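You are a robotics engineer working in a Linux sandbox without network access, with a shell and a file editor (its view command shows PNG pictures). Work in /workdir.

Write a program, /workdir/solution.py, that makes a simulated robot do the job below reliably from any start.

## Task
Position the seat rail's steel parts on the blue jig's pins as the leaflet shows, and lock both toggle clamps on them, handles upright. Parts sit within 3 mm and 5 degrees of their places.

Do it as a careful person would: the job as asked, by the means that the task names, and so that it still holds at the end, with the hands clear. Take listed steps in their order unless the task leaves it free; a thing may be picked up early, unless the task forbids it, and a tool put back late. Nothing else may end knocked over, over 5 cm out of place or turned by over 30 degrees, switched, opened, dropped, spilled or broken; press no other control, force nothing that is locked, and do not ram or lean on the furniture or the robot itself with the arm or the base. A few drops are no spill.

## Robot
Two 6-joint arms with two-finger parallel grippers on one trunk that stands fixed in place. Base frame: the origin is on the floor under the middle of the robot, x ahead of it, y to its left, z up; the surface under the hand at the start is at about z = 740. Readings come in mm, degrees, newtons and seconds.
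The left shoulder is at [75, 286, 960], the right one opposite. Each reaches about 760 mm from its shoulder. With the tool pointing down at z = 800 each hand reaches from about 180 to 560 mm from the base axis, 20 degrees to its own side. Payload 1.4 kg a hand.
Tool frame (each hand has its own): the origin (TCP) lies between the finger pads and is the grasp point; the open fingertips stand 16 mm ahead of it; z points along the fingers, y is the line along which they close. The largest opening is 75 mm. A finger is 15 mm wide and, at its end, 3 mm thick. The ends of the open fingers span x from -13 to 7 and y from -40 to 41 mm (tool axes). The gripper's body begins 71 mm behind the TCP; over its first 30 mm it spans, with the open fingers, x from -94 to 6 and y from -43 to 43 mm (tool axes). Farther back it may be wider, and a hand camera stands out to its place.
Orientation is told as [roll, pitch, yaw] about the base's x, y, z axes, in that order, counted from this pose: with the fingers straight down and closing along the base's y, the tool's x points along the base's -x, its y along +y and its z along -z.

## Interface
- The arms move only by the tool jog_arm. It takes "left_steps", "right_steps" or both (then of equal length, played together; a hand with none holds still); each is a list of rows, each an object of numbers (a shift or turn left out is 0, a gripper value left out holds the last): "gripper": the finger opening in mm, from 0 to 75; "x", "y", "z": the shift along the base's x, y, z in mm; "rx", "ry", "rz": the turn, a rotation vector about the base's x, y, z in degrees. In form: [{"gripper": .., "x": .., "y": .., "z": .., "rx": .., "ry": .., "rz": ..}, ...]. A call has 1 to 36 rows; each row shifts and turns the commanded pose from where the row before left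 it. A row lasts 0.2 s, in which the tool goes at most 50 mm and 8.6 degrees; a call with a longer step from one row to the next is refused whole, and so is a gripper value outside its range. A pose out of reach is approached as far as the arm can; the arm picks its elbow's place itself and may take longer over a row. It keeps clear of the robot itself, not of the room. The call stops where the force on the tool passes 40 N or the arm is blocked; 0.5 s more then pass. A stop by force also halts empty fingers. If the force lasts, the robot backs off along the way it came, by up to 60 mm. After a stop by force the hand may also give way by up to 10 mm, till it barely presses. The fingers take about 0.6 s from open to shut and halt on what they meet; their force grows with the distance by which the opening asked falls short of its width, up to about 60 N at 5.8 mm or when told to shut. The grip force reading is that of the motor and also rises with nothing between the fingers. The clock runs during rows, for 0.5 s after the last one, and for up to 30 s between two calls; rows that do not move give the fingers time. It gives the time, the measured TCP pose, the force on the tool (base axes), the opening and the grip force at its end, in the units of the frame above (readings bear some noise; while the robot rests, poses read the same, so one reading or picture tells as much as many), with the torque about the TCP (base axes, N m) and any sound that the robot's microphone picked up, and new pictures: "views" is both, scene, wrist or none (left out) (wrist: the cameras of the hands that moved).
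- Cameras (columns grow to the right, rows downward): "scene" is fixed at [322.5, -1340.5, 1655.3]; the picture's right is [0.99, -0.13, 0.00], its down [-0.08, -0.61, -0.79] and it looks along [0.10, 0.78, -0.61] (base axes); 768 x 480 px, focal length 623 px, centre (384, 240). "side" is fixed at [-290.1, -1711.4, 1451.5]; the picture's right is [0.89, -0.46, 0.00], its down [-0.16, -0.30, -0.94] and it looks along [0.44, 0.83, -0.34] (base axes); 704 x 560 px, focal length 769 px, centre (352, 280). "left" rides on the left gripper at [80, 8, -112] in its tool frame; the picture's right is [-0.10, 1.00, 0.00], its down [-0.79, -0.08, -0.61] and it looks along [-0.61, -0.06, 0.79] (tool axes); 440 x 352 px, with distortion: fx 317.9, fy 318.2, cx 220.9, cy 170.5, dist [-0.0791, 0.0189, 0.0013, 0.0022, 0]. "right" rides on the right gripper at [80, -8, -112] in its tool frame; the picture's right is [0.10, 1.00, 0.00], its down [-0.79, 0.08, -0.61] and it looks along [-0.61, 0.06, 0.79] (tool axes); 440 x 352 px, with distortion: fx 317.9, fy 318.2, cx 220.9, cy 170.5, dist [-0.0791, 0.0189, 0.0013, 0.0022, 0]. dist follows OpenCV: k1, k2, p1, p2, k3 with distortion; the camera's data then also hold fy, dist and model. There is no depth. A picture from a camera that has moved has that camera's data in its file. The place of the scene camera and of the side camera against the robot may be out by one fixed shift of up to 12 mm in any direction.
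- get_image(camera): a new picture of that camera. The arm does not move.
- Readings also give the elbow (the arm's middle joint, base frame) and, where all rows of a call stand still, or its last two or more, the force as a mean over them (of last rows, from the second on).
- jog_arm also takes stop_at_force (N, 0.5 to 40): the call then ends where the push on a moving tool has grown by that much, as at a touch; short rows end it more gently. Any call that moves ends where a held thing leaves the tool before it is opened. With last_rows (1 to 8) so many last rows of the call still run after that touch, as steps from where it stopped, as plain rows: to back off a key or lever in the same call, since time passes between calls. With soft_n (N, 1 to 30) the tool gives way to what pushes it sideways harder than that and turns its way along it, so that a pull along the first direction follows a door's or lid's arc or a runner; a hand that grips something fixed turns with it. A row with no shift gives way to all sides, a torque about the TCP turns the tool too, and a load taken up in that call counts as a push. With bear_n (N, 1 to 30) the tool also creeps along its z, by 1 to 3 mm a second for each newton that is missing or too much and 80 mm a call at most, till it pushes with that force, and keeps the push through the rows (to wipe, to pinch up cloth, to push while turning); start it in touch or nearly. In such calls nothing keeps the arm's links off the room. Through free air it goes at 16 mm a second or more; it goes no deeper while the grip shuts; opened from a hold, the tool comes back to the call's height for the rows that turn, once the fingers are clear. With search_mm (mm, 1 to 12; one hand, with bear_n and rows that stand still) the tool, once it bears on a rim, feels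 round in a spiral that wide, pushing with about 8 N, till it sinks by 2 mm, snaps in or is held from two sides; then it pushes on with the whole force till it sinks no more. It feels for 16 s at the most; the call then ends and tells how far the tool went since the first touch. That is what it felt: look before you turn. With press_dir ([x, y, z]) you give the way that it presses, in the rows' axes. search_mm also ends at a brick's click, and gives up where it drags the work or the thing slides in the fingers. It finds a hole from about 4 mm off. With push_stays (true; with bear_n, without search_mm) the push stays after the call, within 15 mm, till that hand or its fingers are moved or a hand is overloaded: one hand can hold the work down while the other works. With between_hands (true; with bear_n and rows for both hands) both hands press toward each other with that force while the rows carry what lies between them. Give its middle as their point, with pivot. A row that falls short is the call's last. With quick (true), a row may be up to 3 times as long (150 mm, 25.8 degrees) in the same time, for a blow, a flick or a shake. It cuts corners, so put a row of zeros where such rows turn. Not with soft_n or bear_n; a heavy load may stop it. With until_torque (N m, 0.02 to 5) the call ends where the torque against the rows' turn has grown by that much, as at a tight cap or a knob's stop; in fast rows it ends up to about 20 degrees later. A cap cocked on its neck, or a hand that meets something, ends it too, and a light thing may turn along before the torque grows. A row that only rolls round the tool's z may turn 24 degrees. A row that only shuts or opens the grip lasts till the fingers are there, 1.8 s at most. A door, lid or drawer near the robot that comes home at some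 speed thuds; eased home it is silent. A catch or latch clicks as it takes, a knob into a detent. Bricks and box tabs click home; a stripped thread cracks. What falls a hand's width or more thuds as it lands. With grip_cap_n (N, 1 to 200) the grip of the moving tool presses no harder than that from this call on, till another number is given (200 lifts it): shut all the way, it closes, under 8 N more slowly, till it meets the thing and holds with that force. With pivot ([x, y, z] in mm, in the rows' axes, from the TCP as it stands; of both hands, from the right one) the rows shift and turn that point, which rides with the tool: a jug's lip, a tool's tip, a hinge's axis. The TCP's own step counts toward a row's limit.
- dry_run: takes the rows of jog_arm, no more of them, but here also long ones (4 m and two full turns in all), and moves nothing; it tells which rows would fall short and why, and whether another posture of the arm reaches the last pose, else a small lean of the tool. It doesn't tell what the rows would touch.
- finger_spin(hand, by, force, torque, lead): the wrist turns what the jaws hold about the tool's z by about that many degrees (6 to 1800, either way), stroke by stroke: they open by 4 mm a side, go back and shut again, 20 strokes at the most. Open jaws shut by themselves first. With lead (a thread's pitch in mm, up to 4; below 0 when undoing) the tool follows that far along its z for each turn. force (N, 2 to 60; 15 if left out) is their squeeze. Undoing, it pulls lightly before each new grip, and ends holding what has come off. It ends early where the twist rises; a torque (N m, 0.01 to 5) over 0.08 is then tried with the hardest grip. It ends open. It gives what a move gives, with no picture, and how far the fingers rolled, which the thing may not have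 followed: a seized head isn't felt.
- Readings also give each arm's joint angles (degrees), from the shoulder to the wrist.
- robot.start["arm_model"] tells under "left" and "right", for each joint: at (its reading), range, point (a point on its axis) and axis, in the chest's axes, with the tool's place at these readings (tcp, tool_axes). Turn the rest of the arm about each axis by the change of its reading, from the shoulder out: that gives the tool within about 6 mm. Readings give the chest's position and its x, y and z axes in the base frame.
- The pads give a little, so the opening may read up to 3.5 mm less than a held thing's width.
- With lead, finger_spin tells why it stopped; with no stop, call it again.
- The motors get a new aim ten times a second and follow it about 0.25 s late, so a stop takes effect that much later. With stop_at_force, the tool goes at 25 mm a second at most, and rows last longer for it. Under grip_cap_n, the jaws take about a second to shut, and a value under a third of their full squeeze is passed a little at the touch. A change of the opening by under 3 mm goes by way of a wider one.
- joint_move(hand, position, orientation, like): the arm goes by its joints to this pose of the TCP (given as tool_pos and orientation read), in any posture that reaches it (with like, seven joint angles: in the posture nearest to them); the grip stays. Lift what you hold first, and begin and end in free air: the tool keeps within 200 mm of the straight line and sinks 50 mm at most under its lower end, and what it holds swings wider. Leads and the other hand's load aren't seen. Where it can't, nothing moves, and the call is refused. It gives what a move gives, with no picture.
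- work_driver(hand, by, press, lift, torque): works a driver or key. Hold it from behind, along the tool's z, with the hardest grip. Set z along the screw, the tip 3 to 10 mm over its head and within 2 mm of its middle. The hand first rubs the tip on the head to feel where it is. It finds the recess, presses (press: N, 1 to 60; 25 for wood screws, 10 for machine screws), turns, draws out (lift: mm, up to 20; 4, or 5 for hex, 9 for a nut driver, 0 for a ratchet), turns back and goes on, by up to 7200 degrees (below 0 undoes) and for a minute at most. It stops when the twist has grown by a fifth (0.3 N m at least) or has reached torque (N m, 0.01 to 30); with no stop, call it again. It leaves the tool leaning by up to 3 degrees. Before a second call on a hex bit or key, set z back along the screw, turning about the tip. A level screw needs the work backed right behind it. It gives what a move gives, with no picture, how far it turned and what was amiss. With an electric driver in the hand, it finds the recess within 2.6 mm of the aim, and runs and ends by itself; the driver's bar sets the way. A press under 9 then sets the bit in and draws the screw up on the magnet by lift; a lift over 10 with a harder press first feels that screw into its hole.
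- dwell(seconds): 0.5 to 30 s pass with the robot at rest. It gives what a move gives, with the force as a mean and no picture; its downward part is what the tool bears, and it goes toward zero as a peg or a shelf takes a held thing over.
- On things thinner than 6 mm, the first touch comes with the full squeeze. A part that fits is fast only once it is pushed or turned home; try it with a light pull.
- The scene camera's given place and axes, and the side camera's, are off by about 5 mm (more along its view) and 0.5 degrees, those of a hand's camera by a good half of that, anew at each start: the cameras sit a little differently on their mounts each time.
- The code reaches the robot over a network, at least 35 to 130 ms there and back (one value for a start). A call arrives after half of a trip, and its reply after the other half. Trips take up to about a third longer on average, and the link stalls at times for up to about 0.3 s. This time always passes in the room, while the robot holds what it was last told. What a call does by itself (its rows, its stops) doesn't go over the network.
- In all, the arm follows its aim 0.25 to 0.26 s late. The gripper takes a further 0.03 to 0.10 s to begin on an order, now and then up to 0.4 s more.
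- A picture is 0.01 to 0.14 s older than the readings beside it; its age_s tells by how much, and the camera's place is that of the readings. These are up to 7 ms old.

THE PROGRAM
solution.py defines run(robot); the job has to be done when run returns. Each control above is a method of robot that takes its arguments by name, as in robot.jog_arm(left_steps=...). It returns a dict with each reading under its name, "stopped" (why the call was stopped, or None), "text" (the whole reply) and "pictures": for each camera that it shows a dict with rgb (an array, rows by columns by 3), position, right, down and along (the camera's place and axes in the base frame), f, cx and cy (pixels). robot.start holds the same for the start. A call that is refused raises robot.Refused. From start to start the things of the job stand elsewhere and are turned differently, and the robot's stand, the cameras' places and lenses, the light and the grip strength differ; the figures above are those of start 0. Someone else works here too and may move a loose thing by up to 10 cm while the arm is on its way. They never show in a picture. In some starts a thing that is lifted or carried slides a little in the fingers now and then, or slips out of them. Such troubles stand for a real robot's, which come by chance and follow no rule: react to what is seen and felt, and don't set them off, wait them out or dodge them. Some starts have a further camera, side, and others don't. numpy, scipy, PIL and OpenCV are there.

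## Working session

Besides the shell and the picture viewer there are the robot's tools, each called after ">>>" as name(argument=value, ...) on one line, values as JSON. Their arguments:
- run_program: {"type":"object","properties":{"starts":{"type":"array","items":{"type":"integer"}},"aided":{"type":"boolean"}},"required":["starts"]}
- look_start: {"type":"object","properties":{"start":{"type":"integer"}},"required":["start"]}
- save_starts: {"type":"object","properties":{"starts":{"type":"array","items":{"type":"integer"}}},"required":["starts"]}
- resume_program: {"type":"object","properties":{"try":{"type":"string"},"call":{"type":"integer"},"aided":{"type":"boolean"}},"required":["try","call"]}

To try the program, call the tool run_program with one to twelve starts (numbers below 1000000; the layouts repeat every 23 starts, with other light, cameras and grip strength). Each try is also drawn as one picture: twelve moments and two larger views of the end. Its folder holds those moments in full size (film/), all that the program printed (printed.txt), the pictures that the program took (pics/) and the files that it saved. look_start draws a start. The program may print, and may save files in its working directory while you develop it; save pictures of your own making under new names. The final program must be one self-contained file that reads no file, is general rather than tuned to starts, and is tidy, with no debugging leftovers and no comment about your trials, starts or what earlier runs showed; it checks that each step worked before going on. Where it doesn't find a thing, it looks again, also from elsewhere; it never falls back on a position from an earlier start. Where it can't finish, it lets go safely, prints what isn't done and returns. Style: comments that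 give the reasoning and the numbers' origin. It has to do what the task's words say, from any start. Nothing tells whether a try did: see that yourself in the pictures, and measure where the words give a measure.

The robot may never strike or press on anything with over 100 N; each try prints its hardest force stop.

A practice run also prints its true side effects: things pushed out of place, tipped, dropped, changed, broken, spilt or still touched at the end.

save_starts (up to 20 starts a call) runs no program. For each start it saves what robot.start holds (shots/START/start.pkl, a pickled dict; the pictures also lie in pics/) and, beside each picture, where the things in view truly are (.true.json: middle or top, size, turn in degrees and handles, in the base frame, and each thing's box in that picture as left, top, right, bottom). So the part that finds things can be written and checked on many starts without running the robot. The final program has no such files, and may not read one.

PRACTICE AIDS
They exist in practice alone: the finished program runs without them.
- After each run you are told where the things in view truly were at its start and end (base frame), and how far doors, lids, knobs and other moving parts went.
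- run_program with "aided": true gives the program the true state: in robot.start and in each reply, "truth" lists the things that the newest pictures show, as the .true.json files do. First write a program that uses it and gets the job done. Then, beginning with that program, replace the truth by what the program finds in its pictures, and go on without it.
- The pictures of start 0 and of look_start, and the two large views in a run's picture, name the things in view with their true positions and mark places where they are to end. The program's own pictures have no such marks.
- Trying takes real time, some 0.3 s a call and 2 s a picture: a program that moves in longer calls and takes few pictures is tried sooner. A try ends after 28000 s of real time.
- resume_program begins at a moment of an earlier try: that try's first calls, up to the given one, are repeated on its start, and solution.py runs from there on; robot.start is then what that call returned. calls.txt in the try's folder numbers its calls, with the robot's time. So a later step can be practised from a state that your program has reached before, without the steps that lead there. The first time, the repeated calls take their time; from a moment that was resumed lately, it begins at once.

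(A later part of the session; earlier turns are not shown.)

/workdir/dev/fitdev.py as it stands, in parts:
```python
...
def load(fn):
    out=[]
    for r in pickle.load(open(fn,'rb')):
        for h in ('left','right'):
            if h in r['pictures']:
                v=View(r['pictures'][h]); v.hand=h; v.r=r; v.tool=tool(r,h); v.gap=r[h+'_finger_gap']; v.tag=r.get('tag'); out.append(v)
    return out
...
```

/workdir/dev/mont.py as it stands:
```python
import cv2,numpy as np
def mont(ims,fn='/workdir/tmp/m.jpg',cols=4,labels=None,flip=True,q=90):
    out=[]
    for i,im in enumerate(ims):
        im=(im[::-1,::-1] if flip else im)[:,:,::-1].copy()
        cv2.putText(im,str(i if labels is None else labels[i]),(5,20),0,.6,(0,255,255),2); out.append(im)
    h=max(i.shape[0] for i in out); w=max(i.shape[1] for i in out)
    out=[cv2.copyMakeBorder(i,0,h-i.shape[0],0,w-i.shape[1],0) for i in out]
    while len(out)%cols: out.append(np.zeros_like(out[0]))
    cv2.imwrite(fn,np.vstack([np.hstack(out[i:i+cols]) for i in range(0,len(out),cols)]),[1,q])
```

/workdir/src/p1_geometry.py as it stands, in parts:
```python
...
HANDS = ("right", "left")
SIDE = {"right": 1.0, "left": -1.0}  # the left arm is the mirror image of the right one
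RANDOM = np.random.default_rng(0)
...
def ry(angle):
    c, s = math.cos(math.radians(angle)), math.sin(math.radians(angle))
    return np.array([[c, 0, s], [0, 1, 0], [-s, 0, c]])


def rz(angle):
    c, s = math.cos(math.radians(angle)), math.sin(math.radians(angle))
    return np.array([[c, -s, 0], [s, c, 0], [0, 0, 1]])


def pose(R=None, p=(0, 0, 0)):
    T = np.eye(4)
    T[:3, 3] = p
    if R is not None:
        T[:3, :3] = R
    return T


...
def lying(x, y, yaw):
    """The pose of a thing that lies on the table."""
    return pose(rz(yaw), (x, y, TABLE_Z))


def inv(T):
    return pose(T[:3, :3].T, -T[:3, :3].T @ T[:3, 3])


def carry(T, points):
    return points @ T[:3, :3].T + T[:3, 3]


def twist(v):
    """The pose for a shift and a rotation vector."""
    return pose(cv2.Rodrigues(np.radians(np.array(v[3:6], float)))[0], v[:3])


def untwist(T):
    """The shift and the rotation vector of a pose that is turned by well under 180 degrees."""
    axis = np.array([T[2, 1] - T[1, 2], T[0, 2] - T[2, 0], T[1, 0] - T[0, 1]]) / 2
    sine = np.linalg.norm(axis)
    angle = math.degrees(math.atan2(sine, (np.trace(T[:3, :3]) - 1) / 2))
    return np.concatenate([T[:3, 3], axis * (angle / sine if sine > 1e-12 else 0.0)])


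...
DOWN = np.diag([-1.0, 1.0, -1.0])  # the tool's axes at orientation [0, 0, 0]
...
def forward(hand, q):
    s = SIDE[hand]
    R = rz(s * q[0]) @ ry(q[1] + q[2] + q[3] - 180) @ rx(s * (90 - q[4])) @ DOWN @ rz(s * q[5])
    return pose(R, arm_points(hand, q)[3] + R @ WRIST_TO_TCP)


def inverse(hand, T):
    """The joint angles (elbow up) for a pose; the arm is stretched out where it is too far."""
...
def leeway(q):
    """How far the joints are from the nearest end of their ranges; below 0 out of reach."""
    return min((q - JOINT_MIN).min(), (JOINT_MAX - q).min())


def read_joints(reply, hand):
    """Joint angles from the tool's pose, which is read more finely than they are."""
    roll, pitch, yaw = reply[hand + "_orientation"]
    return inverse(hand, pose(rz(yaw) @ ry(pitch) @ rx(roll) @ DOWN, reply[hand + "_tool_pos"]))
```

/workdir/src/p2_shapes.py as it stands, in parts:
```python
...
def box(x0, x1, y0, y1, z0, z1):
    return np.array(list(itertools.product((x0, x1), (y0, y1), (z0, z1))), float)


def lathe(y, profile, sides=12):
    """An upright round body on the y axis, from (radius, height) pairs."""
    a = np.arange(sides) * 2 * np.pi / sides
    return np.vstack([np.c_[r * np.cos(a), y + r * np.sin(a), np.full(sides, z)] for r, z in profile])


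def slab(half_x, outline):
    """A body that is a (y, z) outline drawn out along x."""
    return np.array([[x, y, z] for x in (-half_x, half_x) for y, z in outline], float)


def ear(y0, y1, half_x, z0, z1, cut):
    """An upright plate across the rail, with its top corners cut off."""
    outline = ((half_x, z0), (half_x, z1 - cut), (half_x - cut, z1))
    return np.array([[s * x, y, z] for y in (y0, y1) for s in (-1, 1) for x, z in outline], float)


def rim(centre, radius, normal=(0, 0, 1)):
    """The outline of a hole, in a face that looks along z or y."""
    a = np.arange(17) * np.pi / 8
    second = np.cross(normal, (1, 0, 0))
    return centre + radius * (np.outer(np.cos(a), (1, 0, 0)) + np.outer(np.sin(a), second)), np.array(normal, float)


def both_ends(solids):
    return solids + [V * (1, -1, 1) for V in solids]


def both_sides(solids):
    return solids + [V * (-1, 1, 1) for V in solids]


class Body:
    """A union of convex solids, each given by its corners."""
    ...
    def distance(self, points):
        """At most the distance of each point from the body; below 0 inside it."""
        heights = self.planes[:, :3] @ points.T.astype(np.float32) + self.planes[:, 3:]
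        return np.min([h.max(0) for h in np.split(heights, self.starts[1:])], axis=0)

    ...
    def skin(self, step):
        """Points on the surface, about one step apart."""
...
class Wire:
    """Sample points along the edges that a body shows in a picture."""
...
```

```bash
cd /workdir && cat > src/p3_kinds.py <<'E'
class Kind:
    """What is known of one sort of thing, in its own frame: y along the rail, z up from the table.

    colour: which colour map marks it. symmetry: the turn that leaves it looking the same.
    pinches: where the fingertips can hold it, as (middle, closing axis, width).
    holes: where its holes are widest at the bottom; they have to meet the pins.
    """

    def __init__(self, name, solids, curves=(), colour="part", symmetry=360, pinches=(), holes=(), step=2.0):
        self.name, self.colour, self.symmetry, self.pinches = name, colour, symmetry, pinches
        self.holes = np.array(holes, float)
        self.body = Body(solids)
        self.wire = Wire(self.body, curves, step)
        self.skin = self.body.skin(3 * step)


# All sizes below were measured by fitting these wire models to close pictures.
SHEET = 1.5  # thickness of the steel
BLOCK_TOP, LONG_TIP, SHORT_TIP = 33.6, 90.0, 57.8
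PIN_PITCH = 45.0
LONG_PINS, SHORT_PINS = (-90.0, 0.0, 90.0), (-45.0, 45.0)
PIVOT_Y, PIVOT_Z, HANDLE_GRIP = 165.0, 108.0, 80.0  # a clamp's axle, and from it to the middle of its grip

JIG = Kind(
    "jig",
    [box(-61.3, 61.3, -204, 204, 0, 12.2)]
    + both_ends([box(-22.8, 22.8, y - 8.9, y + 8.9, 12.2, BLOCK_TOP) for y in (22, 67, 108)]
                + [box(-23.5, 23.5, 143.5, 191.6, 12.2, 74)])
    + [lathe(y, [(8.15, 12.2), (8.15, 29.2)]) for y in LONG_PINS + SHORT_PINS]
    + [lathe(y, [(4.7, 29.2), (4.7, 78), (1.5, LONG_TIP)]) for y in LONG_PINS]
    + [lathe(y, [(5.0, 29.2), (5.0, 47.8), (1.5, SHORT_TIP)]) for y in SHORT_PINS],
    [(np.array([[x, y, 12.4] for x, y in ((-58, -65.3), (-58, 65.3), (-44, 65.3), (-44, -65.3), (-58, -65.3))]),
      np.array([0, 0, 1.0]))]  # the label
    + [rim((x, y, 13.2), 6.9) for x in (-48, 48) for y in (-191.2, 191.2)],  # the bolts
    colour="blue", step=4.0)

CHANNEL = Kind(
    "channel",
    [box(-25.4, 25.4, -120, 120, 0, SHEET)]
    + both_sides([box(25.4 - SHEET, 25.4, -120, 120, SHEET, 26 - SHEET), box(25.4 - SHEET, 42, -120, 120, 26 - SHEET, 26)]),
    [rim((0, y, SHEET), r) for y, r in ((-90, 4.9), (-45, 6.7), (0, 6.7), (45, 6.7), (90, 4.9))],
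    symmetry=180, holes=[(0, -90, 0), (0, 90, 0)], step=3.0,
    # Too wide for the jaws: one finger goes inside a wall and the other on that wall's flange.
    pinches=[((33, y, 8), 0, 18) for y in (-14, 0, 14)])

PANEL = Kind(
    "panel",
    [box(-23.1, 23.1, -120, 120, 16 - SHEET, 16)]
    + both_sides([box(23.1 - SHEET, 23.1, -120, 120, SHEET, 16 - SHEET), box(23.1 - SHEET, 42, -120, 120, 0, SHEET)]),
    [rim((0, y, 16), r) for y, r in ((-90, 4.9), (-45, 13.5), (0, 6.4), (45, 13.5), (90, 4.9))],
    symmetry=180, holes=[(0, -90, 16 - SHEET), (0, 90, 16 - SHEET)], step=3.0,
    pinches=[((0, 0, 4.5), 0, 46.2)])

BULKHEAD = Kind(
    "bulkhead",
    [box(-24.5, 24.5, -16, 19.3, 0, SHEET), ear(19.3, 20.9, 24.5, 0, 22.5, 4.7)],
    [rim((0, 0, SHEET), 5.5), rim((0, 19.3, 13), 4.8, (0, -1, 0)), rim((0, 20.9, 13), 4.8, (0, 1, 0))],
    colour="dark", holes=[(0, 0, 0)], pinches=[((x, 20.1, 8), 1, 1.6) for x in (-4, 0, 4)])

NUT = Kind(
    "nut", [lathe(0, [(11, 0), (11, 10)], sides=6)], [rim((0, 0, 10), 5.5)],
    symmetry=60, holes=[(0, 0, 0)], pinches=[((0, 0, 2.5), 1, 19)], step=1.5)

SEAT = Kind(
    "seat bracket",
    [box(-26, 26, -20, 29.6, 13.5 - SHEET, 13.5), ear(-21.5, -20, 16.4, 11.3, 39, 5.7)]
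    + both_sides([box(26 - SHEET, 26, -20, 29.6, 0, 13.5 - SHEET)]),
    [rim((0, 0, 13.5), 4.8), rim((0, -21.5, 28), 5.5, (0, -1, 0)), rim((0, -20, 28), 5.5, (0, 1, 0))],
    holes=[(0, 0, 13.5 - SHEET)], pinches=[((0, -20.75, 19), 1, SHEET)])

BELT = Kind(
    "belt bracket",
    [box(-26, 26, -15, 15, 13.5 - SHEET, 13.5)] + both_ends([ear(15, 16.5, 13.5, 11.3, 35, 6)])
    + both_sides([box(26 - SHEET, 26, -15, 15, 0, 13.5 - SHEET)]),
    [rim((0, 0, 13.5), 4.8)] + [rim((0, s * y, 25), 4.6, (0, s * n, 0)) for s in (-1, 1) for y, n in ((15, -1), (16.5, 1))],
    colour="yellow", symmetry=180, holes=[(0, 0, 13.5 - SHEET)], pinches=[((0, 0, 16), 1, 33)])

# An A3 board that leans back from its foot line.
LEAFLET = Kind("leaflet", [np.array([[x + d, y, z] for x, z in ((0, 0), (134, 265)) for d in (0, 3) for y in (-210, 210)], float)],
               colour="white", step=10.0)

# The leaflet's order, and each part's places as (pin, height, turn): bulkheads with their
# walls outward, seat brackets with their lugs toward the middle.
HAT_TOP = BLOCK_TOP + 26 + 16
STEPS = [
    (CHANNEL, [(0, BLOCK_TOP, 0)]),
    (BULKHEAD, [(45, BLOCK_TOP + SHEET, 0), (-45, BLOCK_TOP + SHEET, 180)]),
    (NUT, [(45, BLOCK_TOP + 2 * SHEET, 0), (-45, BLOCK_TOP + 2 * SHEET, 0)]),
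    (PANEL, [(0, BLOCK_TOP + 26, 0)]),
    (SEAT, [(90, HAT_TOP - SEAT.holes[0, 2], 0), (-90, HAT_TOP - SEAT.holes[0, 2], 180)]),
    (BELT, [(0, HAT_TOP - BELT.holes[0, 2], 0)]),
]

# A toggle clamp at the jig's +y end. Its arm and handle turn together about the axle.
CLAMP_FOOT = Body([slab(12, [(148, 74), (191, 74), (156, 117), (180, 117)])])
CLAMP_ARM = Body([box(-7, 7, -7, 15, 0, 68), box(-9, 9, -34, -7, 47, 67), slab(11, [(0, -8), (0, 30), (55, -6), (55, 10)])])
CLAMP_GRIP = Body([box(-11, 11, 55, 103, -6, 11)])
SHELF = Body([box(-80, 160, -455, 455, 825, 895)])  # the robot's own, under its shoulders

# The gripper in the tool frame. A finger is a wedge: (z, back, front, thickness) from the tip up.
FINGER_LEVELS = [(16.2, -7.7, 6.7, 2.4), (-10, -32, 6, 7.5), (-48, -68, 5, 25), (-60, -76, 4.6, 26.5)]
FINGER = [np.array([[x, y, z] for z, back, front, thick in pair for x in (back, front) for y in (0, thick)])
          for pair in zip(FINGER_LEVELS, FINGER_LEVELS[1:])]
FINGERTIP = np.array([-0.5, 0.0, 16.2])
PALM = box(-94, 6, -43, 43, -101, -60)
# Balls (x, y, z, radius) round the motor, the camera and its stalk.
HAND_BALLS = np.array([[-44, 0, -130, 42], [-44, 0, -166, 48], [88, 0, -124, 34], [50, 0, -125, 15], [15, 0, -125, 15]], float)
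FINGER_SKIN = np.vstack([Body(FINGER[:1]).skin(5), Body(FINGER[1:2]).skin(8), Body(FINGER[2:]).skin(20)])
PALM_SKIN = Body([PALM]).skin(22)


def camera_mount(hand):
    """The hand camera in the tool frame, from the robot's data sheet."""
    s = SIDE[hand]
    U, _, Vt = np.linalg.svd(np.c_[[0.1 * s, 1, 0], [-0.79, 0.08 * s, -0.61], [-0.61, 0.06 * s, 0.79]])
    return pose(U @ Vt, (80, -8 * s, -112))


MOUNT = {hand: camera_mount(hand) for hand in HANDS}


def finger_pair(points, gap):
    out = points + (0, gap / 2, 0)
    return [out, out * (1, -1, 1)]


def hand_balls(gap):
    """The hand as balls (x, y, z, radius) for the clearance tests."""
    points = np.vstack(finger_pair(FINGER_SKIN, gap) + [PALM_SKIN])
    return np.vstack([np.c_[points, np.zeros(len(points))], HAND_BALLS])


E
cat > src/p6_arm.py <<'E'
# ---------------------------------------------------------------------------- motion

class Stopped(Exception):
    """A move was cut short by a force or a blocked arm."""


class Arm:
    """Drives one arm by its joints, in the angles that its motors read."""

    # A moving joint trails its command by this much (measured by creeping to and fro).
    FRICTION = np.array([0.33, 1.0, 0.7, 0.75, 0.65, 0.55])

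    def __init__(self, robot, hand):
        self.robot, self.hand = robot, hand
        self.q = read_joints(robot.start, hand)
        self.aim = self.q.copy()  # the command, which the rows add to
        self.gap = robot.start[hand + "_finger_gap"]
        self.sag, self.friction = np.zeros(6), self.FRICTION.copy()
        self.on_move = lambda before: None

    def play(self, aims, gap=None, **options):
        """Send joint commands as rows, cut to the longest step that a row may take."""
        rows, q = [], self.aim
        for aim in aims:
            step = untwist(inv(forward(self.hand, q)) @ forward(self.hand, aim))
            pieces = int(max(np.linalg.norm(step[:3]) / 46, np.linalg.norm(step[3:]) / 8)) + 1
            poses = [forward(self.hand, q + (aim - q) * i / pieces) for i in range(pieces + 1)]
            for A, B in zip(poses, poses[1:]):
                values = np.r_[B[:3, 3] - A[:3, 3], untwist(B @ inv(A))[3:]]
                rows.append(dict(zip(("x", "y", "z", "rx", "ry", "rz"), map(float, values))))
            q = aim
        if gap is not None:
            rows[0]["gripper"] = float(np.clip(gap, 0, 75))
        self.aim, before = q, self.q
        for first in range(0, len(rows), 36):
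            reply = self.robot.jog_arm(**{self.hand + "_steps": rows[first:first + 36]}, **options)
            self.q, self.gap = read_joints(reply, self.hand), reply[self.hand + "_finger_gap"]
            if reply["stopped"] or "out of reach" in reply["text"]:
                self.aim = self.q.copy()  # the robot has dropped the rest of the command
                break
        self.on_move(before)
        if reply["stopped"]:
            raise Stopped(reply["stopped"])
        return reply

    def glide(self, path, speed=1.0, gap=None):
        """Go through joint waypoints, easing in and out of each leg and leading each joint by its friction."""
        aims, q = [], self.q
        for goal in path:
            poses = [forward(self.hand, q + (goal - q) * i / 4) for i in range(5)]
            steps = np.array([untwist(inv(A) @ B) for A, B in zip(poses, poses[1:])])
            # Full speed is 36 mm or 6.5 degrees a row; faster, the soft arm swings past its goal.
            length = 4 * max(np.linalg.norm(steps[:, :3], axis=1).max() / 36, np.linalg.norm(steps[:, 3:], axis=1).max() / 6.5) / speed
            count = math.ceil(length + min(3.0, 2.5 * math.sqrt(length)))
            pace = np.minimum(np.minimum(np.arange(count), np.arange(count)[::-1]) + 1, 4)
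            lead = self.sag + self.friction * np.clip((goal - q) / 0.3, -1, 1)
            leg = [q + (goal - q) * part + lead for part in np.cumsum(pace) / pace.sum()]
            if aims and len(aims) + len(leg) > 32:
                self.play(aims, gap)
                aims = []
            aims, q = aims + leg, goal
        self.play(aims + [aims[-1], aims[-1], q + self.sag], gap)

    def nudge(self, goal, learn=True):
        """A small move. The command goes past the goal by the friction and returns to it, so no force is left."""
        error = goal - self.q
        way = np.sign(error) * (np.abs(error) > 0.1)  # a smaller step would be lost in the joints' jitter
        rest = np.where(way, goal, self.q) + self.sag
        self.play([rest + way * self.friction] * 2 + [rest])
        if learn:
            missed = np.clip(goal - self.q, -1.5, 1.5) * np.abs(way)
            self.sag += 0.4 * missed
            self.friction = np.clip(self.friction + 0.2 * missed * way, 0.6 * self.FRICTION, 2 * self.FRICTION)

    def grip(self, gap):
        self.play([self.aim] * 3, gap)


E
cat > tmp/run_collect.py <<'E'
import pickle
def run(robot):
    arms={h:Arm(robot,h) for h in HANDS}; log=[]; truth={}
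    def note(r):
        t=r.get('truth'); 
        for x in (t['things'] if isinstance(t,dict) else t or []): truth[(x['name'],tuple(x['centre']))]=x
    note(robot.start)
    def snap(h,tag):
        r=robot.get_image(camera=h); note(r); a=arms[h]
        log.append(dict(hand=h,q=a.q.copy(),gap=a.gap,pic=r['pictures'][h],tag=tag,way=np.sign(a.q-prev[h])))
    prev={}
    def go(h,path):
        a=arms[h]; prev[h]=path[-2] if len(path)>1 else a.q.copy()
        try: a.glide(path)
        except Stopped as e: print('stopped',e)
        err.append(path[-1]-a.q)
    err=[]
    def ring(h,az,r,z,pitch,yaw=0):
        s=SIDE[h]; return inverse(h,pose(rz(s*az)@ry(-pitch)@DOWN@rz(yaw),np.array([60,-300*s,z])+rz(s*az)@[r,0,0]))
    park={h:ring(h,-25,200,1040,5) for h in HANDS}
    for h in HANDS: go(h,[park[h]])
    log.append(dict(hand='scene',pic=robot.get_image(camera='scene')['pictures']['scene'],tag='scene'))
    for h in HANDS:
        for az,r,z,p in ((-45,210,1030,0),(5,210,1030,0),(55,230,1030,0),(50,300,1050,20),(5,300,1050,20),(-40,300,1050,20)):
            go(h,[ring(h,az,r,z,p)]); snap(h,'survey')
        go(h,[park[h]])
    T=list(truth.values()); piv={t['name'][0]:np.array(t['pivot']) for t in T if 'pivot' in t}
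    J=lying(*((piv['r']+piv['y'])/2)[:2],0)
    obst=[(SHELF,np.eye(4)),(Body([box(-65,65,-270,270,0,180)]),J),(Body([box(130,400,-600,600,0,270)]),J)]
    def clear(h,q):
        B=hand_balls(75); X=carry(forward(h,q),B[:,:3])
        return min([(b.distance(carry(inv(S),X))-B[:,3]).min() for b,S in obst]+[(X[:,2]-B[:,3]).min()-780])
    def high(q): return np.array([q[0],10,90,65,90,q[5]])
    def ok(h,a,b): return all(clear(h,a+(b-a)*t)>12 for t in np.linspace(0,1,14))
    def visit(h,target,dist,tag,yaws,pitches):
        for _ in range(60):
            az=math.degrees(math.atan2(target[1]+300*SIDE[h],target[0]-60))
            R=rz(az+RANDOM.uniform(*yaws))@ry(-RANDOM.uniform(*pitches))@DOWN; d=RANDOM.uniform(*dist)
            Tt=pose(R,target-R@(MOUNT[h][:3,3]+d*np.array([-.35,0,.94]))); q=inverse(h,Tt)
            if leeway(q)<3 or clear(h,q)<18: continue
            a=arms[h].q
            for path in ([q],[high(a),q],[high(q),q],[high(a),high(q),q]):
                if all(ok(h,u,v) for u,v in zip([a]+path,path)): go(h,path); snap(h,tag); return True
    for h in HANDS:
        for i in range(9): visit(h,carry(J,np.array([0,RANDOM.uniform(-90,90),30])),(230,480),'jig',(-100,100),(-10,45))
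        seen=set()
        for t in T:
            if 'size' in t and t['name']!='leaflet' and (t['centre'][1]<0)==(h=='right') and t['name'] not in seen:
                for yaws in ((-100,-50),(-30,30),(50,100)):
                    if visit(h,np.array(t['centre']),(230,300) if t['size'][0]>100 else (190,220),(t['name'],t['centre']),yaws,(-5,35)): seen.add(t['name'])
        go(h,[high(arms[h].q),park[h]])
    print(len(log),np.round(np.std(err,0),2),np.round(np.mean(err,0),2))
    pickle.dump(dict(log=log,truth=list(truth.values())),open('log.pkl','wb'))
E
cat src/p1_geometry.py src/p2_shapes.py src/p3_kinds.py src/p6_arm.py tmp/run_collect.py > solution.py
cat > tmp/a.py <<'E'
import time,pickle,json; t=time.time()
exec(open('/workdir/solution.py').read()); print(time.time()-t,len(hand_balls(75)),[(k.name,len(k.skin),len(k.wire.points)) for k in (JIG,CHANNEL,NUT,SEAT)])
q=np.array([20,30,90,50,80,30.]); print(inverse('left',forward('left',q)),untwist(twist([1,2,3,10,20,30])))
class R:
    def __init__(s):
        s.start=pickle.load(open('/workdir/shots/3/start.pkl','rb')); s.start['truth']=json.load(open('/workdir/shots/3/pics/000_scene.true.json')); s.T={h:forward(h,read_joints(s.start,h)) for h in HANDS}; s.n=0
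    def jog_arm(s,**k):
        from scipy.spatial.transform import Rotation as Ro
        r=dict(stopped=None,text='')
        for h in HANDS:
            for row in k.get(h+'_steps',[]):
                v=[row[a] for a in 'x y z rx ry rz'.split()]; assert np.linalg.norm(v[:3])<50 and np.linalg.norm(v[3:])<8.6
                s.T[h]=pose(twist(v)[:3,:3]@s.T[h][:3,:3],s.T[h][:3,3]+v[:3]); s.n+=1
            r[h+'_tool_pos']=s.T[h][:3,3]; r[h+'_orientation']=Ro.from_matrix(s.T[h][:3,:3]@DOWN).as_euler('xyz',degrees=True); r[h+'_finger_gap']=75
        return r
    def get_image(s,camera): return dict(pictures={camera:None})
import os; os.chdir('/workdir/tmp'); r=R(); run(r); print(r.n*.2,time.time()-t)
E
python3 tmp/a.py
```

```text
1.1497371196746826 539 [('jig', 1147, 3090), ('channel', 459, 1232), ('nut', 66, 170), ('seat bracket', 180, 562)]
[20. 30. 90. 50. 80. 30.] [ 1.  2.  3. 10. 20. 30.]
43 [0. 0. 0. 0. 0. 0.] [-0.  0. -0. -0.  0.  0.]
154.4 2.2294392585754395
```

>>> run_program(starts=[0,5,12,22,13,9], aided=true)

```text
start 0: the program ran to its end; ended at 203 s after 101 calls; force stops 0; side effects: none; picture: runs/010_start0/film.png
truly, at the start (base frame, mm): deep rail channel middle [574.0, 275.0, 753.0], turned -179.0 degrees; shallow closing panel middle [405.0, -606.0, 748.0], turned -94.0 degrees; dark bulkhead middle [405.0, -232.0, 751.0], turned 85.0 degrees; weld nut middle [371.0, -301.0, 745.0], turned 10.0 degrees; seat bracket middle [403.0, 106.0, 759.0], turned -98.0 degrees; dark bulkhead middle [394.0, -47.0, 751.0], turned -98.0 degrees; weld nut middle [347.0, -174.0, 745.0], turned 47.0 degrees; seat bracket middle [546.0, -476.0, 759.0], turned -147.0 degrees; belt bracket middle [393.0, -375.0, 757.0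], turned -152.0 degrees; yellow toggle clamp arm middle [532.0, -359.0, 891.0], turned to 88.0 degrees (shut -3.0, open 91.0); red toggle clamp arm middle [532.0, -40.0, 891.0], turned to 88.0 degrees (shut -3.0, open 91.0); red toggle clamp middle [532.0, 24.0, 851.0], turned to 88.0 degrees (shut 0.0, open 88.0); yellow toggle clamp middle [532.0, -423.0, 851.0], turned to 88.0 degrees (shut 0.0, open 88.0)
truly, at the end (base frame, mm): deep rail channel middle [574.0, 275.0, 753.0], turned -179.0 degrees; shallow closing panel middle [405.0, -606.0, 748.0], turned -94.0 degrees; dark bulkhead middle [405.0, -232.0, 751.0], turned 85.0 degrees; weld nut middle [371.0, -301.0, 745.0], turned 10.0 degrees; seat bracket middle [403.0, 106.0, 759.0], turned -98.0 degrees; dark bulkhead middle [394.0, -47.0, 751.0], turned -98.0 degrees; weld nut middle [347.0, -174.0, 745.0], turned 47.0 degrees; seat bracket middle [546.0, -476.0, 759.0], turned -147.0 degrees; belt bracket middle [393.0, -375.0, 757.0], turned -152.0 degrees; yellow toggle clamp arm middle [532.0, -359.0, 891.0], turned to 88.0 degrees (shut -3.0, open 91.0); yellow toggle clamp middle [532.0, -423.0, 851.0], turned to 88.0 degrees (shut 0.0, open 88.0)
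truly, parts that move: yellow toggle clamp arm turns from -3 (shut) to 91 (open) degrees: 88 at the start, 88 to 88 on the way, 88 at the end; red toggle clamp arm turns from -3 (shut) to 91 (open) degrees: 88 at the start, 88 to 88 on the way, 88 at the end; red toggle clamp turns from 0 (shut) to 88 (open) degrees: 88 at the start, 88 to 88 on the way, 88 at the end; yellow toggle clamp turns from 0 (shut) to 88 (open) degrees: 88 at the start, 88 to 88 on the way, 88 at the end
47 [0.25 0.37 0.48 0.62 0.44 0.36] [ 0.02 -0.09 -0.09  0.03 -0.04 -0.08]

start 5: the program ran to its end; ended at 202 s after 96 calls; force stops 0; side effects: none; picture: runs/010_start5/film.png
truly, at the start (base frame, mm): deep rail channel middle [398.0, 582.0, 753.0], turned 6.0 degrees; shallow closing panel middle [291.0, -204.0, 748.0], turned -116.0 degrees; dark bulkhead middle [328.0, 136.0, 751.0], turned 10.0 degrees; weld nut middle [233.0, 115.0, 745.0], turned 160.0 degrees; seat bracket middle [490.0, 464.0, 759.0], turned 99.0 degrees; dark bulkhead middle [286.0, 380.0, 751.0], turned 143.0 degrees; weld nut middle [455.0, -46.0, 745.0], turned -130.0 degrees; seat bracket middle [490.0, -194.0, 759.0], turned -56.0 degrees; belt bracket middle [262.0, 262.0, 757.0], turned -95.0 degrees; red toggle clamp arm middle [432.0, 359.0, 891.0], turned to 88.0 degrees (shut -3.0, open 91.0); red toggle clamp middle [432.0, 423.0, 851.0], turned to 88.0 degrees (shut 0.0, open 88.0); yellow toggle clamp middle [432.0, -23.0, 851.0], turned to 88.0 degrees (shut 0.0, open 88.0); yellow toggle clamp arm middle [432.0, 41.0, 891.0], turned to 88.0 degrees (shut -3.0, open 91.0)
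truly, at the end (base frame, mm): deep rail channel middle [398.0, 582.0, 753.0], turned 6.0 degrees; shallow closing panel middle [291.0, -204.0, 748.0], turned -116.0 degrees; dark bulkhead middle [328.0, 136.0, 751.0], turned 10.0 degrees; weld nut middle [233.0, 115.0, 745.0], turned 160.0 degrees; seat bracket middle [490.0, 464.0, 759.0], turned 99.0 degrees; dark bulkhead middle [286.0, 380.0, 751.0], turned 143.0 degrees; weld nut middle [455.0, -46.0, 745.0], turned -130.0 degrees; seat bracket middle [490.0, -194.0, 759.0], turned -56.0 degrees; belt bracket middle [262.0, 262.0, 757.0], turned -95.0 degrees; red toggle clamp arm middle [432.0, 359.0, 891.0], turned to 88.0 degrees (shut -3.0, open 91.0); red toggle clamp middle [432.0, 423.0, 851.0], turned to 88.0 degrees (shut 0.0, open 88.0); yellow toggle clamp arm middle [432.0, 41.0, 891.0], turned to 88.0 degrees (shut -3.0, open 91.0)
truly, parts that move: red toggle clamp arm turns from -3 (shut) to 91 (open) degrees: 88 at the start, 88 to 88 on the way, 88 at the end; red toggle clamp turns from 0 (shut) to 88 (open) degrees: 88 at the start, 88 to 88 on the way, 88 at the end; yellow toggle clamp turns from 0 (shut) to 88 (open) degrees: 88 at the start, 88 to 88 on the way, 88 at the end; yellow toggle clamp arm turns from -3 (shut) to 91 (open) degrees: 88 at the start, 88 to 88 on the way, 88 at the end
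44 [0.21 0.36 0.33 0.23 0.24 0.28] [-0.04 -0.02 -0.14  0.    0.01  0.04]

start 12: the program ran to its end; ended at 187 s after 91 calls; force stops 0; side effects: none; picture: runs/010_start12/film.png
truly, at the start (base frame, mm): deep rail channel middle [382.0, 136.0, 753.0], turned -88.0 degrees; shallow closing panel middle [334.0, -278.0, 748.0], turned -91.0 degrees; dark bulkhead middle [493.0, 156.0, 751.0], turned 123.0 degrees; weld nut middle [299.0, 1.0, 745.0], turned 116.0 degrees; seat bracket middle [517.0, 229.0, 759.0], turned 1.0 degrees; dark bulkhead middle [614.0, 175.0, 751.0], turned 31.0 degrees; weld nut middle [283.0, 125.0, 745.0], turned -115.0 degrees; seat bracket middle [491.0, -346.0, 759.0], turned -179.0 degrees; belt bracket middle [640.0, -368.0, 757.0], turned -2.0 degrees; yellow toggle clamp arm middle [532.0, -259.0, 891.0], turned to 88.0 degrees (shut -3.0, open 91.0); red toggle clamp middle [532.0, 124.0, 851.0], turned to 88.0 degrees (shut 0.0, open 88.0); red toggle clamp arm middle [532.0, 60.0, 891.0], turned to 88.0 degrees (shut -3.0, open 91.0); yellow toggle clamp middle [532.0, -323.0, 851.0], turned to 88.0 degrees (shut 0.0, open 88.0)
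truly, at the end (base frame, mm): deep rail channel middle [382.0, 136.0, 753.0], turned -88.0 degrees; shallow closing panel middle [334.0, -278.0, 748.0], turned -91.0 degrees; dark bulkhead middle [493.0, 156.0, 751.0], turned 123.0 degrees; weld nut middle [299.0, 1.0, 745.0], turned 116.0 degrees; seat bracket middle [517.0, 229.0, 759.0], turned 1.0 degrees; dark bulkhead middle [614.0, 175.0, 751.0], turned 31.0 degrees; weld nut middle [283.0, 125.0, 745.0], turned -115.0 degrees; seat bracket middle [491.0, -346.0, 759.0], turned -179.0 degrees; belt bracket middle [640.0, -368.0, 757.0], turned -2.0 degrees; yellow toggle clamp arm middle [532.0, -259.0, 891.0], turned to 88.0 degrees (shut -3.0, open 91.0); yellow toggle clamp middle [532.0, -323.0, 851.0], turned to 88.0 degrees (shut 0.0, open 88.0); red toggle clamp middle [532.0, 124.0, 851.0], turned to 88.0 degrees (shut 0.0, open 88.0)
truly, parts that move: yellow toggle clamp arm turns from -3 (shut) to 91 (open) degrees: 88 at the start, 88 to 88 on the way, 88 at the end; red toggle clamp turns from 0 (shut) to 88 (open) degrees: 88 at the start, 88 to 88 on the way, 88 at the end; red toggle clamp arm turns from -3 (shut) to 91 (open) degrees: 88 at the start, 88 to 88 on the way, 88 at the end; yellow toggle clamp turns from 0 (shut) to 88 (open) degrees: 88 at the start, 88 to 88 on the way, 88 at the end
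42 [0.14 0.32 0.37 0.25 0.26 0.3 ] [-0.02 -0.05 -0.13  0.03 -0.04 -0.03]

start 22: the program ran to its end; ended at 170 s after 85 calls; force stops 0; side effects: none; picture: runs/010_start22/film.png
truly, at the start (base frame, mm): deep rail channel middle [362.0, 249.0, 753.0], turned 6.0 degrees; shallow closing panel middle [250.0, -347.0, 748.0], turned 119.0 degrees; dark bulkhead middle [240.0, -142.0, 751.0], turned 132.0 degrees; weld nut middle [179.0, 205.0, 745.0], turned -148.0 degrees; seat bracket middle [412.0, 383.0, 759.0], turned -26.0 degrees; dark bulkhead middle [188.0, -26.0, 751.0], turned -155.0 degrees; weld nut middle [423.0, -317.0, 745.0], turned 156.0 degrees; seat bracket middle [462.0, -405.0, 759.0], turned 65.0 degrees; belt bracket middle [258.0, 9.0, 757.0], turned 5.0 degrees; red toggle clamp arm middle [382.0, 109.0, 891.0], turned to 88.0 degrees (shut -3.0, open 91.0); red toggle clamp middle [382.0, 173.0, 851.0], turned to 88.0 degrees (shut 0.0, open 88.0); yellow toggle clamp arm middle [382.0, -209.0, 891.0], turned to 88.0 degrees (shut -3.0, open 91.0); yellow toggle clamp middle [382.0, -273.0, 851.0], turned to 88.0 degrees (shut 0.0, open 88.0)
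truly, at the end (base frame, mm): deep rail channel middle [362.0, 249.0, 753.0], turned 6.0 degrees; shallow closing panel middle [250.0, -347.0, 748.0], turned 119.0 degrees; dark bulkhead middle [240.0, -142.0, 751.0], turned 132.0 degrees; weld nut middle [179.0, 205.0, 745.0], turned -148.0 degrees; seat bracket middle [412.0, 383.0, 759.0], turned -26.0 degrees; dark bulkhead middle [188.0, -26.0, 751.0], turned -155.0 degrees; weld nut middle [423.0, -317.0, 745.0], turned 156.0 degrees; seat bracket middle [462.0, -405.0, 759.0], turned 65.0 degrees; belt bracket middle [258.0, 9.0, 757.0], turned 5.0 degrees; yellow toggle clamp middle [382.0, -273.0, 851.0], turned to 88.0 degrees (shut 0.0, open 88.0); yellow toggle clamp arm middle [382.0, -209.0, 891.0], turned to 88.0 degrees (shut -3.0, open 91.0); red toggle clamp middle [382.0, 173.0, 851.0], turned to 88.0 degrees (shut 0.0, open 88.0); red toggle clamp arm middle [382.0, 109.0, 891.0], turned to 88.0 degrees (shut -3.0, open 91.0)
truly, parts that move: red toggle clamp arm turns from -3 (shut) to 91 (open) degrees: 88 at the start, 88 to 88 on the way, 88 at the end; red toggle clamp turns from 0 (shut) to 88 (open) degrees: 88 at the start, 88 to 88 on the way, 88 at the end; yellow toggle clamp arm turns from -3 (shut) to 91 (open) degrees: 88 at the start, 88 to 88 on the way, 88 at the end; yellow toggle clamp turns from 0 (shut) to 88 (open) degrees: 88 at the start, 88 to 88 on the way, 88 at the end
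40 [ 3.65  7.33  5.63  3.03  5.65 22.04] [-0.89  1.31 -1.01 -0.3  -1.19 -5.41]

start 13: the program ran to its end; ended at 214 s after 100 calls; force stops 0; side effects: none; picture: runs/010_start13/film.png
truly, at the start (base frame, mm): deep rail channel middle [347.0, 99.0, 753.0], turned 81.0 degrees; shallow closing panel middle [328.0, -380.0, 748.0], turned -95.0 degrees; dark bulkhead middle [342.0, -183.0, 751.0], turned -26.0 degrees; weld nut middle [525.0, -384.0, 745.0], turned -72.0 degrees; seat bracket middle [516.0, 216.0, 759.0], turned 145.0 degrees; dark bulkhead middle [359.0, -101.0, 751.0], turned -114.0 degrees; weld nut middle [239.0, -359.0, 745.0], turned -167.0 degrees; seat bracket middle [589.0, -479.0, 759.0], turned 15.0 degrees; belt bracket middle [259.0, -145.0, 757.0], turned 53.0 degrees; red toggle clamp arm middle [482.0, 10.0, 891.0], turned to 88.0 degrees (shut -3.0, open 91.0); red toggle clamp middle [482.0, 73.0, 851.0], turned to 88.0 degrees (shut 0.0, open 88.0); yellow toggle clamp arm middle [482.0, -309.0, 891.0], turned to 88.0 degrees (shut -3.0, open 91.0); yellow toggle clamp middle [482.0, -373.0, 851.0], turned to 88.0 degrees (shut 0.0, open 88.0)
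truly, at the end (base frame, mm): deep rail channel middle [347.0, 99.0, 753.0], turned 81.0 degrees; shallow closing panel middle [328.0, -380.0, 748.0], turned -95.0 degrees; dark bulkhead middle [342.0, -183.0, 751.0], turned -26.0 degrees; weld nut middle [525.0, -384.0, 745.0], turned -72.0 degrees; seat bracket middle [516.0, 216.0, 759.0], turned 145.0 degrees; dark bulkhead middle [359.0, -101.0, 751.0], turned -114.0 degrees; weld nut middle [239.0, -359.0, 745.0], turned -167.0 degrees; seat bracket middle [589.0, -479.0, 759.0], turned 15.0 degrees; belt bracket middle [259.0, -145.0, 757.0], turned 53.0 degrees; yellow toggle clamp arm middle [482.0, -309.0, 891.0], turned to 88.0 degrees (shut -3.0, open 91.0); yellow toggle clamp middle [482.0, -373.0, 851.0], turned to 88.0 degrees (shut 0.0, open 88.0); red toggle clamp middle [482.0, 73.0, 851.0], turned to 88.0 degrees (shut 0.0, open 88.0)
truly, parts that move: red toggle clamp arm turns from -3 (shut) to 91 (open) degrees: 88 at the start, 88 to 88 on the way, 88 at the end; red toggle clamp turns from 0 (shut) to 88 (open) degrees: 88 at the start, 88 to 88 on the way, 88 at the end; yellow toggle clamp arm turns from -3 (shut) to 91 (open) degrees: 88 at the start, 88 to 88 on the way, 88 at the end; yellow toggle clamp turns from 0 (shut) to 88 (open) degrees: 88 at the start, 88 to 88 on the way, 88 at the end
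47 [0.57 1.75 2.07 1.24 0.84 1.28] [ 0.08 -0.33  0.17 -0.01  0.01  0.06]

start 9: the program ran to its end; ended at 161 s after 83 calls; force stops 0; side effects: none; picture: runs/010_start9/film.png
truly, at the start (base frame, mm): deep rail channel middle [293.0, 68.0, 753.0], turned -88.0 degrees; shallow closing panel middle [296.0, -435.0, 748.0], turned -92.0 degrees; dark bulkhead middle [357.0, -163.0, 751.0], turned -155.0 degrees; weld nut middle [546.0, 53.0, 745.0], turned 45.0 degrees; seat bracket middle [615.0, 235.0, 759.0], turned -75.0 degrees; dark bulkhead middle [391.0, 53.0, 751.0], turned 84.0 degrees; weld nut middle [398.0, -264.0, 745.0], turned -62.0 degrees; seat bracket middle [545.0, -533.0, 759.0], turned 106.0 degrees; belt bracket middle [414.0, -463.0, 757.0], turned -152.0 degrees; red toggle clamp arm middle [482.0, -41.0, 891.0], turned to 88.0 degrees (shut -3.0, open 91.0); yellow toggle clamp arm middle [482.0, -359.0, 891.0], turned to 88.0 degrees (shut -3.0, open 91.0); red toggle clamp middle [482.0, 23.0, 851.0], turned to 88.0 degrees (shut 0.0, open 88.0); yellow toggle clamp middle [482.0, -423.0, 851.0], turned to 88.0 degrees (shut 0.0, open 88.0)
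truly, at the end (base frame, mm): deep rail channel middle [293.0, 68.0, 753.0], turned -88.0 degrees; shallow closing panel middle [296.0, -435.0, 748.0], turned -92.0 degrees; dark bulkhead middle [357.0, -163.0, 751.0], turned -155.0 degrees; weld nut middle [546.0, 53.0, 745.0], turned 45.0 degrees; seat bracket middle [615.0, 235.0, 759.0], turned -75.0 degrees; dark bulkhead middle [391.0, 53.0, 751.0], turned 84.0 degrees; weld nut middle [398.0, -264.0, 745.0], turned -62.0 degrees; seat bracket middle [545.0, -533.0, 759.0], turned 106.0 degrees; belt bracket middle [414.0, -463.0, 757.0], turned -152.0 degrees; yellow toggle clamp arm middle [482.0, -359.0, 891.0], turned to 88.0 degrees (shut -3.0, open 91.0); yellow toggle clamp middle [482.0, -423.0, 851.0], turned to 88.0 degrees (shut 0.0, open 88.0); red toggle clamp arm middle [482.0, -41.0, 891.0], turned to 88.0 degrees (shut -3.0, open 91.0)
truly, parts that move: red toggle clamp arm turns from -3 (shut) to 91 (open) degrees: 88 at the start, 88 to 88 on the way, 88 at the end; yellow toggle clamp arm turns from -3 (shut) to 91 (open) degrees: 88 at the start, 88 to 88 on the way, 88 at the end; red toggle clamp turns from 0 (shut) to 88 (open) degrees: 88 at the start, 88 to 88 on the way, 88 at the end; yellow toggle clamp turns from 0 (shut) to 88 (open) degrees: 88 at the start, 88 to 88 on the way, 88 at the end
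39 [0.15 0.3  0.35 0.25 0.26 0.25] [ 0.01 -0.01 -0.08 -0.02 -0.01  0.  ]
```

```bash
ls /workdir/runs; free -m
```

```text
003_start20
004_start3
005_start3
006_start3
007_start3
008_start0
008_start1
008_start2
009_start0
009_start1
010_start0
010_start12
010_start13
010_start22
010_start5
010_start9
               total        used        free      shared  buff/cache   available
Mem:            3987         325        3378          13         504        3661
Swap:              0           0           0
```

```bash
cd /workdir && head -c 600 runs/010_start22/calls.txt; ls runs/010_start22; cat > dev/env.py <<'E'
import sys,pickle,glob,time,os,json; sys.path.insert(0,'/workdir/dev')
for f in sorted(glob.glob('/workdir/src/p*.py')): exec(compile(open(f).read(),f,'exec'))
from mont import mont
np.set_printoptions(precision=2,suppress=True,linewidth=170)
E
cat > tmp/a.py <<'E'
exec(open('/workdir/dev/env.py').read())
ims=[]
for s in (22,5):
    d=pickle.load(open(f'runs/010_start{s}/log.pkl','rb'))
    ims+=[cv2.resize(e['pic']['rgb'],None,fx=.75,fy=.75,interpolation=cv2.INTER_AREA) for e in d['log'] if e['tag']=='survey']
    if s==22:
        for e in d['log'][13:]: print(e['hand'][0],e['q'].round(),forward(e['hand'],e['q'])[:3,3].round(),end='; ')
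mont(ims,cols=6)
E
python3 tmp/a.py
```

```text
1 3.6 s jog_arm
2 7.2 s jog_arm
3 7.4 s get_image
4 10.0 s jog_arm
5 10.1 s get_image
6 13.6 s jog_arm
7 13.7 s get_image
8 17.1 s jog_arm
9 17.2 s get_image
10 19.9 s jog_arm
11 20.0 s get_image
12 23.2 s jog_arm
13 23.3 s get_image
14 26.6 s jog_arm
15 26.7 s get_image
16 29.3 s jog_arm
17 31.9 s jog_arm
18 32.0 s get_image
19 35.5 s jog_arm
20 35.6 s get_image
21 39.0 s jog_arm
22 39.1 s get_image
23 41.8 s jog_arm
24 41.9 s get_image
25 45.1 s jog_arm
26 45.2 s get_image
27 48.5 s jog_arm
28 48.6 s get_image
29 51.2 s jog_arm
30 56.3 s jog_arm
31 56.4 s get_image
32 59.6 s jog_arm
33 59.8 calls.txt
film
film.png
log.pkl
pics
printed.txt
solution.py
r [ 20.  -2. 109.  58.  70. -52.] [ 333. -175.  970.]; r [ 37.  -0. 100.  67.  90.   1.] [ 286. -130.  998.]; r [48.  0. 95. 66. 91.  2.] [ 264.  -71. 1017.]; r [ 43.  33.  68.  82.  95. -61.] [374. -77. 958.]; r [ 25. -32. 141.  39.  77. -19.] [ 256. -186.  938.]; r [ 62. -30. 138.  47. 114.  40.] [ 196. -133.  941.]; r [ 59.  10.  94.  60. 103.  37.] [251.  -6. 978.]; r [55. -1. 86. 80. 97. 24.] [ 221.  -71. 1063.]; r [ 70. -17. 137.  31. 118.  41.] [202. -65. 920.]; r [  4. -21. 138.  59. 103.  73.] [ 235. -286.  902.]; r [ -6. -24. 146.  47.  95.  28.] [ 219. -310.  878.]; r [ -6. -24. 146.  47.  94.  27.] [ 218. -310.  878.]; r [ -7. -23. 145.  47.  94.  25.] [ 219. -311.  878.]; l [ 64.  16.  99.  41. 108.  36.] [260. -53. 927.]; l [ 56.   6. 106.  52. 108.  47.] [262.  37. 945.]; l [ 31.  23.  74.  77.  77. -67.] [387. 109. 985.]; l [ 83.   6.  90.  79. 119.  79.] [ 141.   -3. 1015.]; l [ 15.  18.  85.  71.  54. -79.] [402. 145. 978.]; l [ 19. -14. 115.  57.  65. -48.] [300. 175. 995.]; l [ 67.  18.  73.  78. 105.  52.] [ 214.  -34. 1026.]; l [ 89.   6. 111.  48. 130.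  68.] [139. -35. 938.]; l [ 16. -33. 137.  45.  65. -37.] [256. 193. 959.]; l [-13.  11. 126.  45.  57. -93.] [341. 312. 845.]; l [  6. -22. 143.  35.  85. -11.] [278. 269. 892.]; l [-10.  23. 106.  51.  84. -95.] [404. 386. 850.]; l [-13.  13. 126.  18.  88.  -5.] [389. 372. 834.]; l [-22.  29. 104.  47.  90.  87.] [414. 397. 826.]; 
```

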